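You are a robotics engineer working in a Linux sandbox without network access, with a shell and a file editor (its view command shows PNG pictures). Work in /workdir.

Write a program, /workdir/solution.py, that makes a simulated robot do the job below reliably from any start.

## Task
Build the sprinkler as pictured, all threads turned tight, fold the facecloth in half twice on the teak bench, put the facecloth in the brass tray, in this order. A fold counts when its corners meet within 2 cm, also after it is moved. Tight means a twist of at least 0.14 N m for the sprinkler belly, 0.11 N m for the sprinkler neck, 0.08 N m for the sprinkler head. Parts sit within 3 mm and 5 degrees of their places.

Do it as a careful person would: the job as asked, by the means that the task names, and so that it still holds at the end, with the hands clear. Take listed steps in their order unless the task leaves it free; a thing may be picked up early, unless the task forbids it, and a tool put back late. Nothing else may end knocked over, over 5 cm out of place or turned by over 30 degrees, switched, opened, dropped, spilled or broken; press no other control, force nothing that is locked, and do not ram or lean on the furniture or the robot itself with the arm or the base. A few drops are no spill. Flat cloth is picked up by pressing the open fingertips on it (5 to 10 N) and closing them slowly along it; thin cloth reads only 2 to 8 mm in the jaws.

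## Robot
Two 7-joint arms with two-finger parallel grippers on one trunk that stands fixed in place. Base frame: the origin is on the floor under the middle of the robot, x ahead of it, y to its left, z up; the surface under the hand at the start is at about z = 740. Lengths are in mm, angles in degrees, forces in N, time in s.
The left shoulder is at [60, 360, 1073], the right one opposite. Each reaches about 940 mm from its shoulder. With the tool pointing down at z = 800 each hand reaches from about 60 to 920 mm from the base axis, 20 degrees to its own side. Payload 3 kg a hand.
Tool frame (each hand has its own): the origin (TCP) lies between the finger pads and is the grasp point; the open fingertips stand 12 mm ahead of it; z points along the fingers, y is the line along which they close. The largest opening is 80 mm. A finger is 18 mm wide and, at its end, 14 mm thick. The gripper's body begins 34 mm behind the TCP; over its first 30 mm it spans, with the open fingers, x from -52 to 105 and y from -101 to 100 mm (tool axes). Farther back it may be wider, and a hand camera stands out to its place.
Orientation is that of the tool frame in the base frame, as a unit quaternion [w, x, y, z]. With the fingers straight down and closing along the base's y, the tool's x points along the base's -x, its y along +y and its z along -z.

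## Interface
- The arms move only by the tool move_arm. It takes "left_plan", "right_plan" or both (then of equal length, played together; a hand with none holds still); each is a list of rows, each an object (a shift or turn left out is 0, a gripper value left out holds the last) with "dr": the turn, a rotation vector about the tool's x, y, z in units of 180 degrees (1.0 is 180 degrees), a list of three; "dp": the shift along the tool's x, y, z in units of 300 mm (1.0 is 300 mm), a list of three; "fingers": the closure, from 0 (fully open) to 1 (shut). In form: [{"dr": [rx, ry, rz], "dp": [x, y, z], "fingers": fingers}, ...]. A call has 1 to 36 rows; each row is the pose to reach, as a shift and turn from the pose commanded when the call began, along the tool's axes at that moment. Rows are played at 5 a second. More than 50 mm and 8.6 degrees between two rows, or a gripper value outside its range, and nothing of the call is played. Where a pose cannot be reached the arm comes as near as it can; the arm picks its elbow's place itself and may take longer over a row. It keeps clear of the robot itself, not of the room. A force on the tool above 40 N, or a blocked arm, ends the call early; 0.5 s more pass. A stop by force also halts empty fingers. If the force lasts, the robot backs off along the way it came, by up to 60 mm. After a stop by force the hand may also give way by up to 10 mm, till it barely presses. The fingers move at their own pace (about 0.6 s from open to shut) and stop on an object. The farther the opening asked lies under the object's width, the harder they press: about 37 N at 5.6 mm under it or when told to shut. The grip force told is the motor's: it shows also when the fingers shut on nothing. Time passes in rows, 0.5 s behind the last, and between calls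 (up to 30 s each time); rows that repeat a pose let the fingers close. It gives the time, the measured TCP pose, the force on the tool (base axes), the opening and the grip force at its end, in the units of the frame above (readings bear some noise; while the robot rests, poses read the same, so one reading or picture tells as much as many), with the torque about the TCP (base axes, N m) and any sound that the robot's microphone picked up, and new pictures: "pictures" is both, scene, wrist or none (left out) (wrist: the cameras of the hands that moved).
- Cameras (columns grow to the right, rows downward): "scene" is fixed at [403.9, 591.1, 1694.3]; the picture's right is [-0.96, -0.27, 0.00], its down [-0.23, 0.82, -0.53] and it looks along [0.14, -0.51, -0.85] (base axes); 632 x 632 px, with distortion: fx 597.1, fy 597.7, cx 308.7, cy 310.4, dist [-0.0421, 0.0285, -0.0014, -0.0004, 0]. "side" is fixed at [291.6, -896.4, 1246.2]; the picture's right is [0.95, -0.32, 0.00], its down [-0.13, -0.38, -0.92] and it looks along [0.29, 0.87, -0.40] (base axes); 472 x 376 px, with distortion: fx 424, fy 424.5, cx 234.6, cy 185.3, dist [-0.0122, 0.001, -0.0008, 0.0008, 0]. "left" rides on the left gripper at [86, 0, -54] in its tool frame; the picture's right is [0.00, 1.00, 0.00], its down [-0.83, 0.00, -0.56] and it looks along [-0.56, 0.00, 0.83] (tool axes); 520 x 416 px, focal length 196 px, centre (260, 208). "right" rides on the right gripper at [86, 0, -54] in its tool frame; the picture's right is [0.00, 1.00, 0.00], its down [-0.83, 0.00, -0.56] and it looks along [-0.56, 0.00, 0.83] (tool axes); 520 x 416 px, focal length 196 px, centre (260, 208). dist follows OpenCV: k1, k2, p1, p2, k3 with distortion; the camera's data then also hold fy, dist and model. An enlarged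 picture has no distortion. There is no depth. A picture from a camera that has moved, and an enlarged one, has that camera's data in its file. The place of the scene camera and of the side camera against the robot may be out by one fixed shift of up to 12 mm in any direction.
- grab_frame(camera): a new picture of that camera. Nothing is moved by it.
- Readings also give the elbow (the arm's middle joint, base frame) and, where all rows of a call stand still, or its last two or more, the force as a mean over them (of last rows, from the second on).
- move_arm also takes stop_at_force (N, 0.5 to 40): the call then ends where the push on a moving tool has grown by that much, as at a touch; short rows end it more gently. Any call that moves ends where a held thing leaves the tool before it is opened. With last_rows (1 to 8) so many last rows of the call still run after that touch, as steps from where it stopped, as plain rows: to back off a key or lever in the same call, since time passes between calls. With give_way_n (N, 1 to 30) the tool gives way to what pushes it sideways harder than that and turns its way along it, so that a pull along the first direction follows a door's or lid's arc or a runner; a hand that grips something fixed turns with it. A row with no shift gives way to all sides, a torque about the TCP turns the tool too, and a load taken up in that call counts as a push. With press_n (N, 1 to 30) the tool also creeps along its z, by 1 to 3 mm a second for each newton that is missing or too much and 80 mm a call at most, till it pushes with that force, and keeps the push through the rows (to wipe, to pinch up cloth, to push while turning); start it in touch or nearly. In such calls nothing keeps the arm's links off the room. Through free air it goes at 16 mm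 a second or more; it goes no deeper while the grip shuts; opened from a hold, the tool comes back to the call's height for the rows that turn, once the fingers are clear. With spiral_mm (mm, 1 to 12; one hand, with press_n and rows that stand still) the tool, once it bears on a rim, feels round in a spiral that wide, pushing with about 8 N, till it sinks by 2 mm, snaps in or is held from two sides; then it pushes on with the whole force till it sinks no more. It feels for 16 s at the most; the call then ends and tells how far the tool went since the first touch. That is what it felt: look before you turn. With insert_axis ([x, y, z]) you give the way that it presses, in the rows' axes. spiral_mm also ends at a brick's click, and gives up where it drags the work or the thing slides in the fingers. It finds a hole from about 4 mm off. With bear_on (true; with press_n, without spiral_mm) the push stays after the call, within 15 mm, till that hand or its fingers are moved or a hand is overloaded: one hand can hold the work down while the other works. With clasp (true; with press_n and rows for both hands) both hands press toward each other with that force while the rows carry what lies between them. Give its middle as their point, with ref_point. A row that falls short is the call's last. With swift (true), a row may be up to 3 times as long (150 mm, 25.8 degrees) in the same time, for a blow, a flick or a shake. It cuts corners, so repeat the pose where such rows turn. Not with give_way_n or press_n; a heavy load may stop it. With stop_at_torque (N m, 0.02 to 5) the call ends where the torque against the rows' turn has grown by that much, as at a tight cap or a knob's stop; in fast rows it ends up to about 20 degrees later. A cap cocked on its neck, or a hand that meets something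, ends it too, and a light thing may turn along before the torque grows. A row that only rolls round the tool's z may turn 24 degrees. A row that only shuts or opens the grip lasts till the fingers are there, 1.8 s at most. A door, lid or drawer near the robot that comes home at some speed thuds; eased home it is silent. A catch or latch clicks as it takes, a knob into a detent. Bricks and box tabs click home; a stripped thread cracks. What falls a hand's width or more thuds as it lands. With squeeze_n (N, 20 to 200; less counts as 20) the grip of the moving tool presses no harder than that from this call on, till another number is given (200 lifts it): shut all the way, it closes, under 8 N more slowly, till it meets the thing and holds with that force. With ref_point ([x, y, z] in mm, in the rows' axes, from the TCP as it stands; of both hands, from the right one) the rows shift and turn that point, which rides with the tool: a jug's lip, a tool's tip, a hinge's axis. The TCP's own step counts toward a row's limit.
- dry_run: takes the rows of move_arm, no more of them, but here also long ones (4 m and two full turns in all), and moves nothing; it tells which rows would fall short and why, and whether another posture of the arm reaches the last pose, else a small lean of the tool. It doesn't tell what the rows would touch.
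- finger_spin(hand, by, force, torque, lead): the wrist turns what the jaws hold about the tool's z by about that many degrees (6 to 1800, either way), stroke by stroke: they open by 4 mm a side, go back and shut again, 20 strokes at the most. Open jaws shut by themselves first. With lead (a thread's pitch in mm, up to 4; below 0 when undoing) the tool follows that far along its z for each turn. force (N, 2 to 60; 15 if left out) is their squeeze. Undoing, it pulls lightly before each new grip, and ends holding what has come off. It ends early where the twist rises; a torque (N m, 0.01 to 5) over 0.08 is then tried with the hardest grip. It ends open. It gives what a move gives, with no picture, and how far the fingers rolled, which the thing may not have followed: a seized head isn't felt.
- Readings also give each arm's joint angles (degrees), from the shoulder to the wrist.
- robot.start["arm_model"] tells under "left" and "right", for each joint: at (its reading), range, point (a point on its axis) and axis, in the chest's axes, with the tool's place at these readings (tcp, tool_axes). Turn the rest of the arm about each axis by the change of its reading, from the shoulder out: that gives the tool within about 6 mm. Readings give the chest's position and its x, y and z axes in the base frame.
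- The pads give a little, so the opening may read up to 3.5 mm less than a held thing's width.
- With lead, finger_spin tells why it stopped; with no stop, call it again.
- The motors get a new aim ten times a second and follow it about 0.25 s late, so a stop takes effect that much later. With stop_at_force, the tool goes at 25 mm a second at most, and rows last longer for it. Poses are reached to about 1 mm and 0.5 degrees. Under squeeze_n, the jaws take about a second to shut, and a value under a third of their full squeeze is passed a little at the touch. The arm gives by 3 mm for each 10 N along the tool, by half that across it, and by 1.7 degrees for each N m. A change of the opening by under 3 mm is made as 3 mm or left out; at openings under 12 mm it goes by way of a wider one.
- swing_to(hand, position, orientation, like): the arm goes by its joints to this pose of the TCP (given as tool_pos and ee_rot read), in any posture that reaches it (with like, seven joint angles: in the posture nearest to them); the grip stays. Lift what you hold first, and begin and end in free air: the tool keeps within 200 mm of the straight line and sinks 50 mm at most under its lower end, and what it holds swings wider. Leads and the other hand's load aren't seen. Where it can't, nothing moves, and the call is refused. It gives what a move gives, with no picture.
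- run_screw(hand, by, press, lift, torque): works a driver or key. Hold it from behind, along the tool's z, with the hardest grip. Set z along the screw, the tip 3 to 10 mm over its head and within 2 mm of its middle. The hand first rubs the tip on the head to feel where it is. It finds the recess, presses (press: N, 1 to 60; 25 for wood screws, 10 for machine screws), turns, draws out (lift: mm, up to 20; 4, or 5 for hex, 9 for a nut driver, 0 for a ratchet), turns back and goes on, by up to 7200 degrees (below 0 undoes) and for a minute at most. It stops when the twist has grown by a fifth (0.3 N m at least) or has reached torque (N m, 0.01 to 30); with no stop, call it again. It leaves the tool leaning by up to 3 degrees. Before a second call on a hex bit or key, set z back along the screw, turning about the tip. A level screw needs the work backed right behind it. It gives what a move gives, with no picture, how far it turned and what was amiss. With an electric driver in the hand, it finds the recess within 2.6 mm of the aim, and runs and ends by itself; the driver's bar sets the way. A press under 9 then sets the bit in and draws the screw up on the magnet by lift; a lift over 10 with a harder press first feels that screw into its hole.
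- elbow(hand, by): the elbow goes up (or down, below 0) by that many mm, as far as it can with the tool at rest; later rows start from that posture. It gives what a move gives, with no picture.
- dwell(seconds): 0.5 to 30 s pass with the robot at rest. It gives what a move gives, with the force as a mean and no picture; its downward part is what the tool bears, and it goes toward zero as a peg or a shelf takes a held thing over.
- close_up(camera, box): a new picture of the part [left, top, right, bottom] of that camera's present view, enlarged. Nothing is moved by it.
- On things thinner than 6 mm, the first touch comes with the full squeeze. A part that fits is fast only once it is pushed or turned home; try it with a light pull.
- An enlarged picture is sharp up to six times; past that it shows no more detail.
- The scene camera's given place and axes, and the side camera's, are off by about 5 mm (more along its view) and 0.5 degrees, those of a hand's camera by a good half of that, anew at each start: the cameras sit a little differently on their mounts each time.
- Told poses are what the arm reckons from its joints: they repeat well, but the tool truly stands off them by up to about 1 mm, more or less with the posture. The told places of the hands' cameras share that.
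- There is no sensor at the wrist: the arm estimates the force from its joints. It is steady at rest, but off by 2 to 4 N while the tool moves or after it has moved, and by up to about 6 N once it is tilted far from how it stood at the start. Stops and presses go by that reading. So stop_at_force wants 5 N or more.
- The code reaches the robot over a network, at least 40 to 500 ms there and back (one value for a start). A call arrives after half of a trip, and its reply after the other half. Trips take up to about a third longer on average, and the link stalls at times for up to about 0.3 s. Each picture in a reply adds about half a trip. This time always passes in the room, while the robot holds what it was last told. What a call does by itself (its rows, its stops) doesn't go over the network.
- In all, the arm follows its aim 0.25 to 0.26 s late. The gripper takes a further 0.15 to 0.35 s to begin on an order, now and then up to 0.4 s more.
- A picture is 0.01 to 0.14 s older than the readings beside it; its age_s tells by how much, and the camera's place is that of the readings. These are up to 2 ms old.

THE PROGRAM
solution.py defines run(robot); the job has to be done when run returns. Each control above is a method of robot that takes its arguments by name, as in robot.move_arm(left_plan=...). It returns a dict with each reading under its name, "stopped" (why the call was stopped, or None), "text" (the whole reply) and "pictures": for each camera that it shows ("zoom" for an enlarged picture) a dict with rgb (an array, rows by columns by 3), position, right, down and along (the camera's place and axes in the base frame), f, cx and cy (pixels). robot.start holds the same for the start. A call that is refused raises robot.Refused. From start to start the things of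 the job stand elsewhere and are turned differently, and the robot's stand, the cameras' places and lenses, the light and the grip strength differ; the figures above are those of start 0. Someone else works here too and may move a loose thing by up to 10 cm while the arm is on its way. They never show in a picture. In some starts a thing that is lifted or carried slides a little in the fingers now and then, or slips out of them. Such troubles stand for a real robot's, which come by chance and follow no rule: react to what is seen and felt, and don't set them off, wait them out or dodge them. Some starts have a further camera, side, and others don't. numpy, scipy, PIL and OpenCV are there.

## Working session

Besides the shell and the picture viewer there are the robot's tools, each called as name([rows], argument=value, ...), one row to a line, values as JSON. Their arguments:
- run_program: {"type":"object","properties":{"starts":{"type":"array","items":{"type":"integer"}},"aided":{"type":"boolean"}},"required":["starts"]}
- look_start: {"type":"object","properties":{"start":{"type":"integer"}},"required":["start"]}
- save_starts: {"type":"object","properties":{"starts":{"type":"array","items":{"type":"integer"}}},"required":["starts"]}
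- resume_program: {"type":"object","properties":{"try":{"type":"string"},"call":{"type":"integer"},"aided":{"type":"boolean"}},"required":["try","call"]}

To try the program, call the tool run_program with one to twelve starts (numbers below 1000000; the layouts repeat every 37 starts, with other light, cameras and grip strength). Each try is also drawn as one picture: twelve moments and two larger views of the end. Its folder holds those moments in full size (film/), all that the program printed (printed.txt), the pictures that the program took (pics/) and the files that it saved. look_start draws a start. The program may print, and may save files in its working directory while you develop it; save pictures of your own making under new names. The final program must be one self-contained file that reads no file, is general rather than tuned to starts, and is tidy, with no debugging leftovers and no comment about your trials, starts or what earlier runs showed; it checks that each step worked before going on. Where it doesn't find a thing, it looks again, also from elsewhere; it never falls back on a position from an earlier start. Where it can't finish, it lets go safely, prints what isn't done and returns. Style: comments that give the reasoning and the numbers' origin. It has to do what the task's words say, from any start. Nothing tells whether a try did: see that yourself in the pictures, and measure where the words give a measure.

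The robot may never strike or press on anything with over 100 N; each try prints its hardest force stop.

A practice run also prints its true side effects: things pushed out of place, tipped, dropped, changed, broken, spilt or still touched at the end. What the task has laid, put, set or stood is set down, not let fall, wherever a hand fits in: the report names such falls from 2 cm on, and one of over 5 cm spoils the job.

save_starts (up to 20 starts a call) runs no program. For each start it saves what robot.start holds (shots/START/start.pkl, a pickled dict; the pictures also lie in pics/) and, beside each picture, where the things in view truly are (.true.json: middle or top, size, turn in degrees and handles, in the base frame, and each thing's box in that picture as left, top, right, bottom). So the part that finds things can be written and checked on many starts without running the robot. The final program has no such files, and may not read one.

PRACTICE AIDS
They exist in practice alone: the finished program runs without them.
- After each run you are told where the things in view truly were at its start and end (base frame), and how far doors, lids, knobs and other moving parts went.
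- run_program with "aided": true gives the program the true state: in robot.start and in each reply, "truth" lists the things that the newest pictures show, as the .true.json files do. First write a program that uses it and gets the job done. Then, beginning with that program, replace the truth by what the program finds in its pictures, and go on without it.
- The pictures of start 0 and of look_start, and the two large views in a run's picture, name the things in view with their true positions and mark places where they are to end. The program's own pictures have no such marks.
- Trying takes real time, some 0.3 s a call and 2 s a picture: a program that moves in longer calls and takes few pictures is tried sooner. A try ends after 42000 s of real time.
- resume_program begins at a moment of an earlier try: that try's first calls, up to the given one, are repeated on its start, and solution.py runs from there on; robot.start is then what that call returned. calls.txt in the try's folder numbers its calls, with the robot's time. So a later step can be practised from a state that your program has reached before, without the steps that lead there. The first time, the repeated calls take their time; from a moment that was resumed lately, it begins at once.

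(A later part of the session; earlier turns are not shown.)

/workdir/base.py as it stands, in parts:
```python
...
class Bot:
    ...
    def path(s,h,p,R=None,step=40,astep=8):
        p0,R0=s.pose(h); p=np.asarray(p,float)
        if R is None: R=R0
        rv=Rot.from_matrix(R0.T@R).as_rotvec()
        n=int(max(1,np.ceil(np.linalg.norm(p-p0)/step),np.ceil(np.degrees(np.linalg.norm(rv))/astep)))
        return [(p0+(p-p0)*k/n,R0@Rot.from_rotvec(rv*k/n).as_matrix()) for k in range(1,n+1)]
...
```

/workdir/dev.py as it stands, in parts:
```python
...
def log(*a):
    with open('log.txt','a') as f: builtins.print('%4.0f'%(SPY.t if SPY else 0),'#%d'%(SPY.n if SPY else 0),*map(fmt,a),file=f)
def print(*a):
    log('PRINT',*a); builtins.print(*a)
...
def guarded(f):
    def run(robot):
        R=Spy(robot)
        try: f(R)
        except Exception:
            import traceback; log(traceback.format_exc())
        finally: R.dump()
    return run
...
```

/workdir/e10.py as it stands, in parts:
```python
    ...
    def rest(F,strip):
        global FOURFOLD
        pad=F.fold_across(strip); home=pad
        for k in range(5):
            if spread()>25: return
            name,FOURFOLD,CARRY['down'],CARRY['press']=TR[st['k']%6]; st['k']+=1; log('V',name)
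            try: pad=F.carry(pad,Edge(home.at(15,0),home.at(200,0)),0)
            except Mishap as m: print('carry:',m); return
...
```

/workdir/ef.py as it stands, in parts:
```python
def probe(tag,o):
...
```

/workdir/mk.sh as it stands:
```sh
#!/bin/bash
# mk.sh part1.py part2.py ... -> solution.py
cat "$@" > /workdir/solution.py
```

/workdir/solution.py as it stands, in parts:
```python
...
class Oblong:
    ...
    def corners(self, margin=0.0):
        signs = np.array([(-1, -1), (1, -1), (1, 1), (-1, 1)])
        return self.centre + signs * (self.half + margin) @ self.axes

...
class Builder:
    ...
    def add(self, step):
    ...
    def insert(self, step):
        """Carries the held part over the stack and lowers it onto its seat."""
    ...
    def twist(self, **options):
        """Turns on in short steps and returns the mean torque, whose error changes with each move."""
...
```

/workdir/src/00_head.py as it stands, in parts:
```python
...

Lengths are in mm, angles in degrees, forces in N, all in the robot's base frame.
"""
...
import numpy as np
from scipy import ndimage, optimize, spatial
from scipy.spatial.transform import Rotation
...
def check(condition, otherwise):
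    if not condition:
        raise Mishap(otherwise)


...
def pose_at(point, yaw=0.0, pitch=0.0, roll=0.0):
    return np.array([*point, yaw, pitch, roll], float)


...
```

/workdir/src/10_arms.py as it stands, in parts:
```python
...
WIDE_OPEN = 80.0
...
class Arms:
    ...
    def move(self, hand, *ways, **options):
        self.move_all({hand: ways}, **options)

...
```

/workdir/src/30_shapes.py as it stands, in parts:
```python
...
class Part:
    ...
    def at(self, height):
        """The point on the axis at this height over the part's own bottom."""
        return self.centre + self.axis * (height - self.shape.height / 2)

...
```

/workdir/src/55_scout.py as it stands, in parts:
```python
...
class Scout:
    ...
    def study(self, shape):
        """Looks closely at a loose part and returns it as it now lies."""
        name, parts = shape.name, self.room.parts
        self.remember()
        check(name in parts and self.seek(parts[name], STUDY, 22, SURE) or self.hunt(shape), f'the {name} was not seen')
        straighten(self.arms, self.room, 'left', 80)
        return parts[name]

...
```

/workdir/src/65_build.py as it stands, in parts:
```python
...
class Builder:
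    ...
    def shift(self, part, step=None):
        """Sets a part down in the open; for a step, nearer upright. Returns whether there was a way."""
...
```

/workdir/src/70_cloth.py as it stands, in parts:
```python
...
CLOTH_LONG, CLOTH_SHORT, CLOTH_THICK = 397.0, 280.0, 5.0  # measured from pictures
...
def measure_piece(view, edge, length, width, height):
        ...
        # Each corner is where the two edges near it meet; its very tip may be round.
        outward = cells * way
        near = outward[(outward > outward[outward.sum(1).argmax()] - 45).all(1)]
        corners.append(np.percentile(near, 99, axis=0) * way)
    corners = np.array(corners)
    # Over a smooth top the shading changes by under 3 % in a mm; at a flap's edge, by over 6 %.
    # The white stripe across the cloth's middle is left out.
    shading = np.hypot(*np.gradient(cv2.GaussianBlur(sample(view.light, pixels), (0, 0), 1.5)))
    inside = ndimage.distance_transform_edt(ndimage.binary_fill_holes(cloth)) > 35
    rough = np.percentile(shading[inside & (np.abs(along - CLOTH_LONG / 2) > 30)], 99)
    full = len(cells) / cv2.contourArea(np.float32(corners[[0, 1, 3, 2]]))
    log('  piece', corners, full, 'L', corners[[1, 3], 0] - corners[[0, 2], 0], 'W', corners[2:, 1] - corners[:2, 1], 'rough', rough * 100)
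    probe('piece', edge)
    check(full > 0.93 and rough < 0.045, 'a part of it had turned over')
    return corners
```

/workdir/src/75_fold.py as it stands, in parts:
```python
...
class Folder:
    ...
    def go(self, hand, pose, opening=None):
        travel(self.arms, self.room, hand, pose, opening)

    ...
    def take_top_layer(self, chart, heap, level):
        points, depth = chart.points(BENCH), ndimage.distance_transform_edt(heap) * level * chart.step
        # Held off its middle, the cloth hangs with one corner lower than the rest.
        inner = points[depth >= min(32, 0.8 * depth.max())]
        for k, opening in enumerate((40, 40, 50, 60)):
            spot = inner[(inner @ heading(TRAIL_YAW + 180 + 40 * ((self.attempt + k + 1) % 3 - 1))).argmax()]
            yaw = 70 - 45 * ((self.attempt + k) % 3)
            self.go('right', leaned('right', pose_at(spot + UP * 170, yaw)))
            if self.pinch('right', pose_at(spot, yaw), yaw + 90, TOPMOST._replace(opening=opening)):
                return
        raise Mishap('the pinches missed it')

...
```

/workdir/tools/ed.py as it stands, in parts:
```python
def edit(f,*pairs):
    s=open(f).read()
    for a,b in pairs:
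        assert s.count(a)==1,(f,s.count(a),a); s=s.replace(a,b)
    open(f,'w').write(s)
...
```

```bash
cd /workdir && cat src/45_search.py src/50_room.py src/60_plan.py
```

```text
# ---------------------------------------------------------------- finding the parts
def oddness(view, layout):
    """1 where a pixel is unlike the board or bench behind it, -1 where like it, 0 where unsure."""
    pixels = np.dstack(np.meshgrid(*(np.arange(n, dtype=np.float32) for n in view.free.shape[::-1])))
    ground = view.on_level(pixels, BENCH)
    off_board = layout.board.outside(view.on_level(pixels, BOARD_TOP))
    leaflet = cv2.convexHull(np.int32(view.project(layout.easel() - 3 * layout.leaflet.axes[0]).clip(-2e4, 2e4)))
    known = ((cv2.fillConvexPoly(view.free.copy(), leaflet, 0) > 0)
             & (ground[..., 0] > layout.front + 3) & (ground[..., 1] < layout.wall - 5)
             & (layout.tray.outside(view.on_level(pixels, TRAY_RIM - 8)) > 8))
    teak = commonest(view.hue[known & (off_board > 8)][::7], TEAK_HUE)
    board = commonest(view.hue[known & (off_board < -8)][::7], teak + BOARD_HUE)
    # Along the board's edge the ground may be any blend of the two.
    blend = np.clip((view.hue - teak) @ (board - teak) / norm(board - teak) ** 2, 0, 1)
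    blend = np.where(np.abs(off_board + 2) < 7, blend, off_board < 0)
    unlike = norm(view.hue - teak - blend[..., None] * (board - teak)) / 0.1
    # Steel mirrors the ground's hue, but it glints, and its brightness changes every way, where
    # the grain and the board's edges run straight along one of the board's axes.
    scale = view.scale(view.on_level(np.array(view.free.shape[::-1]) / 2, BENCH))
    changes = [sample(view.light, view.project(ground + way)) - sample(view.light, view.project(ground - way))
               for way in layout.board.axes]
    busy = np.minimum(*(cv2.GaussianBlur(np.abs(change), (0, 0), 1.2 * scale) for change in changes))
    coarse = cv2.resize(view.light, None, fx=0.25 / scale, fy=0.25 / scale, interpolation=cv2.INTER_AREA)
    glint = view.light - cv2.resize(ndimage.median_filter(coarse, 13), view.light.shape[::-1])
    unlike = np.hypot(unlike, np.maximum(busy / 0.08, glint / 0.35))
    return np.float32(known * np.tanh(unlike ** 2 - 1))


class Search:
    """Looks for the parts in a set of pictures taken from different sides."""

    def __init__(self, views, layout):
        self.views, self.layout = [copy.copy(view) for view in views], layout
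        self.odd = [oddness(view, layout) for view in views]

    def explain(self, part):
        """What a part that was found covers is no sign of another."""
        for view, odd in zip(self.views, self.odd):
            cover = part.paint(np.zeros(odd.shape, np.uint8), view.project)
            rim = int(np.clip(2 * view.scale(part.centre), 1, 20))
            cover = cv2.dilate(cover, np.ones((3, 3), np.uint8), iterations=rim) > 0
            odd[cover], view.free = 0, np.uint8(view.free * ~cover)

    def score(self, points):
        """The mean oddness where the pictures show these clouds of points."""
        return np.mean([sample(odd, view.project(points)).mean(-1)
                        for view, odd in zip(self.views, self.odd)], axis=0)

    def guesses(self, shape, centre, reach, count):
        """The likeliest places, each with the tilts and headings that the shape could lie at there."""
        chart = Chart(centre - reach, centre + reach, np.clip(shape.reach / 8, 2.5, 4.5))
        spots = np.vstack([chart.points(z).reshape(-1, 3) for z in (BENCH, BOARD_TOP)])
        off_board = self.layout.board.outside(spots)
        spots = spots[np.where(spots[:, 2] == BENCH, off_board > -8, off_board < 8)]
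        # Only places whose middle could be inside the part are worth the full trial.
        waist = np.array([[0, 0.7 * shape.lining[:, 1].min()]])
        core = np.maximum(*(self.score(spots[:, None] + Part(shape, UP * z).rings(waist, 8)[0])
                            for z in (shape.height / 2, shape.radius)))
        spots = spots[core >= min(core.max() - 0.2, 0.3 if shape.reach > 30 else -0.1)]
        headings = heading(np.arange(0, 360, 10 if shape is NECK else 20))  # finer for a slender part
        poses = [[Part(shape, UP * shape.centre_height(axis), axis) for axis in
                  (np.sin(tilt) * headings + np.cos(tilt) * UP)[:None if np.sin(tilt) > 0.01 else 1]]
                 for tilt in np.radians(shape.rests)]
        scores = [np.array([self.score(spots[:, None] + pose.skin()) for pose in tilted])
                  for tilted in poses]
        # The brass tray throws a wide glow on the bench, whereas a part has plain ground round it.
        around = self.score(spots[:, None] + (shape.reach + 8) * heading(np.arange(0, 360, 20)))
        scores = [table - np.maximum(around + 0.5, 0) / 2 for table in scores]
        best = np.vstack(scores).max(0)
        for _ in range(count):
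            place = spots[best.argmax()]
            near = norm((spots - place)[:, :2]) < max(shape.reach / 3, 8)
            for tilted, table in zip(poses, scores):
                for pose, row in zip(tilted, np.where(near, table, -1)):
                    if row.max() > best.max() - 0.2:
                        yield Part(shape, spots[row.argmax()] + pose.centre, pose.axis)
            best[norm((spots - place)[:, :2]) < shape.reach * 1.3] = -1
            if best.max() < 0.1:
                return

    def refine(self, guess):
        """The part fitted from a guess, and how sure the fit is, from 0 to 1."""
        standing = min(guess.tilt, 180 - guess.tilt) < 0.1
        windows = (7, 5, 4, 3, 2, 1.5, 1, 0.7)[0 if guess.shape.reach > 30 else 2:]
        part = align(self.views, guess, (4, 4, 3, 0.5 if standing else 10), windows)
        filled = max(self.score(part.skin()), 0.05)
        return part, edge_support(self.views, part) * filled ** 0.25

    def neighbours(self, part):
        """A lying part slid, swung and turned end for end: where a fit may have gone astray."""
        along = heading(bearing(part.axis))
        slide = part.shape.reach / 7
        for k in (-2, -1, 1, 2):
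            yield Part(part.shape, part.centre + k * slide * along, part.axis)
        for k, swing in itertools.product((-1, 0, 1), (-9, 9, 180)):
            axis = Rotation.from_euler('z', swing, degrees=True).apply(part.axis)
            yield Part(part.shape, part.centre + k * slide * along, axis)

    def find(self, shapes, centre, reach, count=1, known=()):
        """The best fit of any of these shapes within reach of a place, and its sureness."""
        guesses = [guess for shape in shapes for guess in self.guesses(shape, centre, reach, count)]
        best = max(map(self.refine, [*guesses, *known]), key=lambda fit: fit[1])
        while best[0].tilt > 6:
            better = max(map(self.refine, self.neighbours(best[0])), key=lambda fit: fit[1])
            if better[1] < best[1] + 0.01:
                break
            best = better
        return best


# ---------------------------------------------------------------- keeping clear
SHOULDER = {'left': np.array([60.0, 360.0, 1073.0]), 'right': np.array([60.0, -360.0, 1073.0])}
WRIST_BACK = 207.0  # from the TCP to the wrist's joint, by the arm's model
WOUND_UP, UNWOUND = 95.0, -150.0  # yaws, counted from the arm's heading, short of joint 7's ends


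def arm_heading(hand, point):
    return bearing(point[:3] - SHOULDER[hand])


def in_reach(hand, pose):
    """A quick rule, drawn from dry runs, for the poses that an arm takes without changing posture."""
    wrist = backed(pose, WRIST_BACK)[:3]
    return (300 < norm(wrist - SHOULDER[hand]) < 725
            and UNWOUND - 8 < pose[3] - arm_heading(hand, wrist) < WOUND_UP + 8)


def block_gap(pose, opening, points):
    """The least distance from the hand to these points."""
    blocks = hand_blocks(opening)
    local = ((points - pose[:3]) @ axes_of(pose))[:, None]
    local = local[norm(local[:, 0] - [0, 0, -50]) < 165]
    return norm(np.maximum(np.maximum(blocks[:, 0] - local, local - blocks[:, 1]), 0)).min(initial=40)


def block_corners(pose, opening):
    blocks = hand_blocks(opening)
    corners = blocks[:, list(itertools.product((0, 1), repeat=3)), [0, 1, 2]].reshape(-1, 3)
    return pose[:3] + corners @ axes_of(pose).T


Stance = namedtuple('Stance', 'hand pose joints')
Route = namedtuple('Route', 'ways end')


def stance(arms, hand):
    return Stance(hand, arms.pose(hand), arms.joints(hand))


class Room:
    """The things on the bench, for the hands and the arms to keep clear of."""

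    def __init__(self, layout, chains):
        self.layout, self.chains = layout, chains
        self.solids = layout.solids()
        self.parts = {}  # by name; the foot stands for all that is built on it

    def others(self, name):
        return [part for key, part in self.parts.items() if key != name]

    def obstacles(self, but=None):
        return np.vstack([self.solids] + [part.surface() for part in self.others(but)])

    def ball_gap(self, centres, radii, points):
        """The least distance from these balls to the points, the wall and the ground."""
        gaps = [spatial.distance.cdist(centres, points).min(1), self.layout.wall - centres[:, 1],
                centres[:, 2] - self.layout.floor(centres)]
        return (np.min(gaps, axis=0) - radii).min()

    def gap(self, pose, opening, points, load=None):
        """The hand's least distance to the points and the wall; below 0 if it is too low."""
        corners = block_corners(pose, opening)
        if (corners[:, 2] < self.layout.floor(corners) + 1).any():
            return -1.0
        gaps = [block_gap(pose, opening, points), self.layout.wall - 10 - corners[:, 1].max()]
        if load:
            gaps.append(self.ball_gap(load.centre[None], load.shape.reach, points))
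        return min(gaps)

    def lets_in(self, hand, pose, opening, points, margin):
        """Whether the hand can come to this pose both from above and along its fingers."""
        way = [pose, *(backed(pose, d) for d in (20, 45, 70)),
               *(shifted(start, UP * d) for start in (pose, backed(pose, 60)) for d in (30, 70, 120))]
        return all(in_reach(hand, stage) for stage in way) and all(
            self.gap(stage, opening, points) >= margin for stage in way)

    def trace(self, start, ways, points):
        """The stance after these waypoints, if the joints get there and the links stay clear."""
        chain = self.chains[start.hand]
        postures = chain.track(start.joints, steps_through([start.pose, *ways], turn=12))
        # An arm that is nearer than 15 mm to something already may at least move away.
        margin = min(15, self.ball_gap(*chain.balls(start.joints), points) - 3)
        if postures and all(self.ball_gap(*chain.balls(q), points) > margin for q in postures[::-1]):
            return Stance(start.hand, ways[-1], postures[-1])
        return None

    def route(self, start, goal, opening, load=None):
        """The lowest way up, across and down to a pose that is clear, or None."""
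        points = self.obstacles(load and load.shape.name)

        def crossings():
            for z in start.pose[2] + np.arange(0, 330, 30):
                first, last = at_height(start.pose, z), at_height(goal, max(z, goal[2]))
                upright = [np.r_[pose[:4], 0, 0] for pose in (first, last)]
                for ways in ([first, last], [first, *upright, last]):
                    if all(self.gap(pose, opening, points, load and load.carried(start.pose, pose)) > 18
                           for pose in steps_through(ways, stride=25, turn=12)):
                        yield ways

        for ways in itertools.islice(crossings(), 5):
            end = self.trace(start, [*ways, goal], points)
            if end:
                return Route(ways, end)
        return None


def straighten(arms, room, hand, beyond=50):
    """Move by move the shoulder's joints wind up against each other; this undoes it in time."""
    if np.abs(arms.joints(hand)[[0, 2]]).max() > beyond:
        # Here the upper arm stands upright, so those joints turn back without moving the hand.
        travel(arms, room, hand, pose_at(SHOULDER[hand] + [530, 0, 20]))
        arms.unwind(hand)
        log('  unwound', arms.joints(hand), arms.pose(hand))


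OVER_ALL = 1060.0  # a height at which the hand is clear of the finished sprinkler and the leaflet
LOOSE_TOP = BOARD_TOP + NECK.height + 30  # under this the TCP may meet a thing that was moved


def travel(arms, room, hand, goal, opening=None, load=None):
    """Takes the hand up, across and down to a pose."""
    widest = max(arms.width(hand), opening or 0)
    route = room.route(stance(arms, hand), goal, widest, load)
    for z in (BENCH, OVER_ALL):  # with the elbow up, or from high above, there may be a way
        if not route:
            arms.rise(hand, z)
            arms.raise_elbow(hand)
            route = room.route(stance(arms, hand), goal, widest, load)
    check(route, 'there was no clear way')
    first, *ways = route.ways
    if first[2] > arms.pose(hand)[2] + 1:
        arms.move(hand, first)
    arms.move(hand, *ways, at_height(goal, np.clip(LOOSE_TOP, goal[2], ways[-1][2])), opening=opening)
    if arms.pose(hand)[2] > goal[2] + 2 and arms.feel(hand, goal):
        raise Mishap('something was in the way')


# ---------------------------------------------------------------- planning grips
Grip = namedtuple('Grip', 'pose width opening')
JAW_PLAY = (14.0, 7.0)  # how much wider than a part the jaws come down round it: wished for, least
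MARGINS = (12.0, 5.0, 1.5)  # gaps to other things, likewise
LITTLE_DROP = 6.0  # how far over the ground a part may be let go, where the hand gets no lower


def hover_over(part, pose):
    """Where the hand stops for a last look before a grip, and where it turns in along its fingers."""
    depth = ((pose[:3] - part.surface()) @ axes_of(pose)[:, 2]).max()
    hover = backed(pose, max(depth + 25, 45))
    return shifted(hover, UP * 30), hover


def approach(arms, room, part, grip):
    """The left arm's stance at a grip, or None if it cannot get there."""
    lookout, hover = hover_over(part, grip.pose)
    route = room.route(stance(arms, 'left'), lookout, WIDE_OPEN)
    end = route and room.trace(route.end, [hover, grip.pose], room.obstacles())
    return end if end and arms.reaches('left', *route.ways, hover, grip.pose) else None


def top_grip(part, step, yaw):
    height, width = step.top_grip
    return Grip(pose_at(part.at(height), yaw), width, width + JAW_PLAY[0])


def plan_top_grip(arms, room, part, step):
    """The grip that takes an upright part from straight above, or None."""
    points = room.obstacles(part.shape.name)
    yaws = arm_heading('left', part.centre) + np.arange(UNWOUND, WOUND_UP, 7)
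    for margin in MARGINS:
        for yaw in sorted(yaws, key=lambda yaw: abs(yaw - arms.pose('left')[3])):
            grip = top_grip(part, step, yaw)
            if (room.lets_in('left', grip.pose, grip.opening, points, margin)
                    and approach(arms, room, part, grip)):
                return grip
    return None


def clearance(part, pose, opening):
    """How far the hand is over the level that the part would rest on."""
    bottom = part.centre[2] - part.shape.centre_height(part.axis)
    return block_corners(pose, opening)[:, 2].min() - bottom


def grips(part, heights, yaws, pitches):
    """The side grips that neither the part nor the ground is in the way of, each with a cost.

    The part may be a little aside of the pads' middle, or ahead of it, toward the tips.
    """
    surface = part.surface()
    for height, yaw, pitch, aside, ahead in itertools.product(
            heights, yaws, pitches, (-9, -6, 0, 6, 9), (0, 4, 7, 9)):
        pose = pose_at(part.at(height), yaw, pitch)
        pose[:3] -= axes_of(pose) @ [aside, 0, ahead]
        x, y, z = ((surface - pose[:3]) @ axes_of(pose)).T
        width = 2 * np.abs(y[(np.abs(x) < 10) & (np.abs(z) < 13)]).max(initial=0)
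        grip = Grip(pose, width, width + JAW_PLAY[0])
        room_below = clearance(part, pose, grip.opening)
        if (grip.opening <= WIDE_OPEN and room_below > 1 and in_reach('left', pose)
                and block_gap(pose, grip.opening, surface) > 1.5):
            yield grip, 0.0085 * abs(aside) ** 3 + 0.06 * ahead ** 2 - min(room_below, 5)


def cheapest_first(entries):
    return [entry[1:] for entry in sorted(entries, key=lambda entry: entry[0])]


def tippings(part, step):
    """Side grips, each with the pitch that tips the part toward upright; the most useful first.

    The hand's body allows 75 to 100 degrees of pitch just over the bench. A part let go within
    15 degrees of upright rocks onto its bottom; one that is tipped too far for that is laid on
    its side first, and one that stands on its head is at least tipped till it topples.
    """
    goals = [(0, 0), (8, 4), (15, 10)]  # tilt and cost
    goals += [(76, 28), (85, 30), (92, 34), (100, 40)] * int(part.tilt > 105)
    goals += [(112, 60), (125, 68)] * int(part.tilt > 165)
    on_end = min(part.tilt, 180 - part.tilt) < 8
    yaws = np.arange(-180, 120, 25) if on_end else bearing(part.axis) + np.arange(-360, 361, 180)
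    found = []
    for grip, cost in grips(part, step.side_grips, yaws, range(-44, 66, 4)):
        yaw, pitch = grip.pose[3:5]
        for goal, more in goals:
            then = pitch + np.sign(part.axis @ heading(yaw)) * (goal - part.tilt)
            tipped = np.r_[grip.pose[:4], then, 0]
            if goal < part.tilt and -60 <= then <= 70:
                room_below = clearance(part.carried(grip.pose, tipped), tipped, grip.opening)
                if room_below > 1.5 - LITTLE_DROP:
                    more += 0.05 * max(abs(pitch), abs(then)) - min(room_below, 5) + 12 * (room_below < 1.5)
                    found.append((cost + more, grip, then))
    return cheapest_first(found)


def carryings(part):
    """Grips from any side that just carry a hemmed-in part; those square to its axis first."""
    yaws = wrap(bearing(part.axis) + np.arange(0, 360, 15))
    if part.shape is COLLAR:  # gripped by its faces, it would stick on the finger inside its cup
        yaws = yaws[np.abs(heading(yaws + 90) @ part.axis) < 0.4]
    return cheapest_first(
        (cost + 0.1 * abs(grip.pose[4]) + 0.5 * grip.width, grip, grip.pose[4])
        for grip, cost in grips(part, [part.shape.height / 2], yaws, range(-42, 57, 7)))


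def open_spots(room, part):
    """Level places to set a part down at, the most open first."""
    layout = room.layout
    spots = Chart((layout.front + 90, layout.board.centre[1] - 100),
                  (layout.board.centre[0] + 160, layout.wall - 170), 35).points(BENCH).reshape(-1, 3)
    spots = spots[(np.abs(layout.board.outside(spots)) > part.shape.reach + 20)
                  & (layout.tray.outside(spots) > 60)]
    spots[:, 2] = layout.floor(spots)
    taken = np.array([other.centre for other in room.others(part.shape.name)])
    free = norm((spots[:, None] - taken)[..., :2]).min(1)
    stretch = np.abs(norm(spots - SHOULDER['left']) - 560)  # at 560 mm the wrist is freest
    merit = np.minimum(free, 190) - 0.3 * stretch + 0.3 * np.minimum(spots[:, 0] - layout.front, 200)
    return spots[free > 100][np.argsort(-merit[free > 100])]


def plan_set_down(room, start, part, grip, pitch):
    """A pose at this pitch that sets the part in the hand down in the open, or None."""
    points = room.obstacles(part.shape.name)
    # The wrist pitches best across the arm, and a lying part with its top to the left is the
    # easiest to stand up.
    turns = [-90, 90, -60, 60, -120, 0]
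    axis = part.carried(grip.pose, pose_at(grip.pose[:3], 0, pitch)).axis
    if axis[2] < 0.5:
        turns.sort(key=lambda turn: abs(wrap(bearing(axis) + turn - 90)))
    tries = 0
    for spot, turn in itertools.product(open_spots(room, part)[:24:2], turns):
        pose = pose_at(spot, arm_heading('left', spot) + turn, pitch)
        carried = part.carried(grip.pose, pose)
        room_below = clearance(carried, pose, grip.opening)
        drop = 4.5 - room_below if room_below < 1.5 else 0  # it is felt for down to 3 mm lower
        pose[:3] += spot + UP * (part.shape.centre_height(carried.axis) + drop) - carried.centre
        if room.lets_in('left', pose, grip.opening, points, MARGINS[0]):
            route = room.route(start, shifted(pose, UP * 20), grip.width, part)
            if route and room.trace(route.end, [pose, backed(pose, 55)], points):
                return pose
            tries += 1
            if tries > 10:
                break
    return None


def plan_move(arms, room, part, choices):
    """The first of these grips and pitches that there is room for, with a pose to set down from."""
    points = room.obstacles(part.shape.name)
    failed = []
    for play, (grip, pitch) in itertools.product(JAW_PLAY, choices):
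        grip = grip._replace(opening=grip.width + play)
        # Where the arm cannot make a grip, it cannot make one a few degrees from it either.
        angles = np.r_[grip.pose[3:5], pitch]
        if (any(np.abs(angles - other).max() < 7 for other in failed)
                or not room.lets_in('left', grip.pose, grip.opening, points, MARGINS[-1])):
            continue
        start = approach(arms, room, part, grip)
        place = plan_set_down(room, start, part, grip, pitch) if start else None
        if place is not None:
            return grip, place
        failed.append(angles)
    return None
```

```bash
cd /workdir && python3 - <<'P'
import sys; sys.path.insert(0,'tools')
from ed import *
edit('src/70_cloth.py',
("""    inside = ndimage.distance_transform_edt(ndimage.binary_fill_holes(cloth)) > 35
    rough = np.percentile(shading[inside & (np.abs(along - CLOTH_LONG / 2) > 30)], 99)
    full = len(cells) / cv2.contourArea(np.float32(corners[[0, 1, 3, 2]]))
""","""    inside = ndimage.distance_transform_edt(ndimage.binary_fill_holes(cloth)) > 35
    inside &= np.abs(along - CLOTH_LONG / 2) > 30
    check(inside.any(), 'it had rolled up')
    rough = np.percentile(shading[inside], 99)
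    full = len(cells) / max(cv2.contourArea(np.float32(corners[[0, 1, 3, 2]])), 1)
"""))
edit('src/75_fold.py',
("""        # Held off its middle, the cloth hangs with one corner lower than the rest.
""","""        check(depth.max() > 8, 'it lay out of reach')
        # Held off its middle, the cloth hangs with one corner lower than the rest.
"""))
edit('src/00_head.py',
("""Lengths are in mm,""","""All looking is done with the hands' cameras, since the side camera may be missing. The left hand
finds each sprinkler part by fitting its outline, stands it up, sets it on the foot and turns it
in till the wrist reads the twist. Both hands then spread the cloth and fold it lengthwise; the
right one folds it across and carries it to the tray. Every step is checked by sight or by touch,
and after a mishap the robot looks again and has another go.

Lengths are in mm,"""))
P
cat > tools/final.py <<'P'
# joins src/*.py and strips log()/probe() statements -> solution.py
import ast,glob,sys
s=''.join(open(f).read() for f in sorted(glob.glob('/workdir/src/*.py'))); L=s.split('\n'); drop=set()
for n in ast.walk(ast.parse(s)):
    if isinstance(n,ast.Expr) and isinstance(n.value,ast.Call) and getattr(n.value.func,'id','') in('log','probe'): drop|=set(range(n.lineno-1,n.end_lineno))
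s='\n'.join(l for i,l in enumerate(L) if i not in drop); t=ast.parse(s)
import builtins,collections
defined=set(dir(builtins)); used=collections.Counter(); attrs=collections.Counter(); top=[]
for n in ast.walk(t):
    if isinstance(n,ast.Name):
        if isinstance(n.ctx,ast.Load): used[n.id]+=1
        else: defined.add(n.id); top.append(n.id)
    elif isinstance(n,ast.arg): defined.add(n.arg)
    elif isinstance(n,(ast.FunctionDef,ast.ClassDef)): defined.add(n.name); top.append(n.name)
    elif isinstance(n,ast.alias): defined.add(n.asname or n.name); top.append(n.asname or n.name)
    elif isinstance(n,ast.Attribute):
        if isinstance(n.ctx,ast.Load): attrs[n.attr]+=1
        else: top.append(n.attr)
    elif isinstance(n,ast.ExceptHandler) and n.name: defined.add(n.name)
print('undefined',set(used)-defined,'unused',{x for x in top if not used[x] and not attrs[x]})
for f in ast.walk(t):
    if isinstance(f,ast.FunctionDef):
        N=[n for n in ast.walk(f) if isinstance(n,ast.Name)]; u={n.id for n in N if isinstance(n.ctx,ast.Store)}|{a.arg for a in f.args.args}; u-={n.id for n in N if isinstance(n.ctx,ast.Load)}|{'_','self'}
        if u: print('unused in',f.name,u)
print(len(s.split('\n')),'lines; longest',max(map(len,s.split('\n'))))
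open(sys.argv[1] if len(sys.argv)>1 else '/workdir/solution.py','w').write(s)
P
python3 tools/final.py /tmp/final.py; awk 'length>120{print FILENAME": "FNR": "$0}' /tmp/final.py; cat > e29.py <<'P'
run=guarded(run)
P
```

```text
undefined set() unused {'_', '__init__', 'optimize'}
2331 lines; longest 125
/tmp/final.py: 1502:                 check(any(self.shift(self.scout.study(shape)) for shape in near), f'there was no way to take the {name}')
/tmp/final.py: 1841:     leanings = [pose + lean * way for lean in sorted(range(-20, 26 if level else 32, 2), key=lambda lean: abs(lean - least))]
/tmp/final.py: 2082:                 pose = pose_at(edge.at(edge.length / 2 + side * half, across, height * share), edge.yaw + 90 * (side + 1))
/tmp/final.py: 2196:         self.arms.move('right', pose_at(edge.at(length / 4 + 100, width / 2, 190), edge.yaw + 90, 10), opening=WIDE_OPEN)
```

```bash
cd /workdir && python3 - <<'P'
import sys; sys.path.insert(0,'tools')
from ed import *
edit('src/00_head.py',("ndimage, optimize, spatial","ndimage, spatial"))
edit('src/65_build.py',("""                check(any(self.shift(self.scout.study(shape)) for shape in near), f'there was no way to take the {name}')
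""","""                check(any(self.shift(self.scout.study(shape)) for shape in near),
                      f'there was no way to take the {name}')
"""))
edit('src/75_fold.py',
("""    leanings = [pose + lean * way for lean in sorted(range(-20, 26 if level else 32, 2), key=lambda lean: abs(lean - least))]
""","""    leans = sorted(range(-20, 26 if level else 32, 2), key=lambda lean: abs(lean - least))
    leanings = [pose + lean * way for lean in leans]
"""),
("""                pose = pose_at(edge.at(edge.length / 2 + side * half, across, height * share), edge.yaw + 90 * (side + 1))
""","""                point = edge.at(edge.length / 2 + side * half, across, height * share)
                pose = pose_at(point, edge.yaw + 90 * (side + 1))
"""),
("""        self.arms.move('right', pose_at(edge.at(length / 4 + 100, width / 2, 190), edge.yaw + 90, 10), opening=WIDE_OPEN)
""","""        over = edge.at(length / 4 + 100, width / 2, 190)
        self.arms.move('right', pose_at(over, edge.yaw + 90, 10), opening=WIDE_OPEN)
"""))
P
python3 tools/final.py /tmp/final.py; ./mk.sh src/*.py dev.py ef.py e29.py
```

```text
undefined set() unused {'_', '__init__'}
2335 lines; longest 120
```

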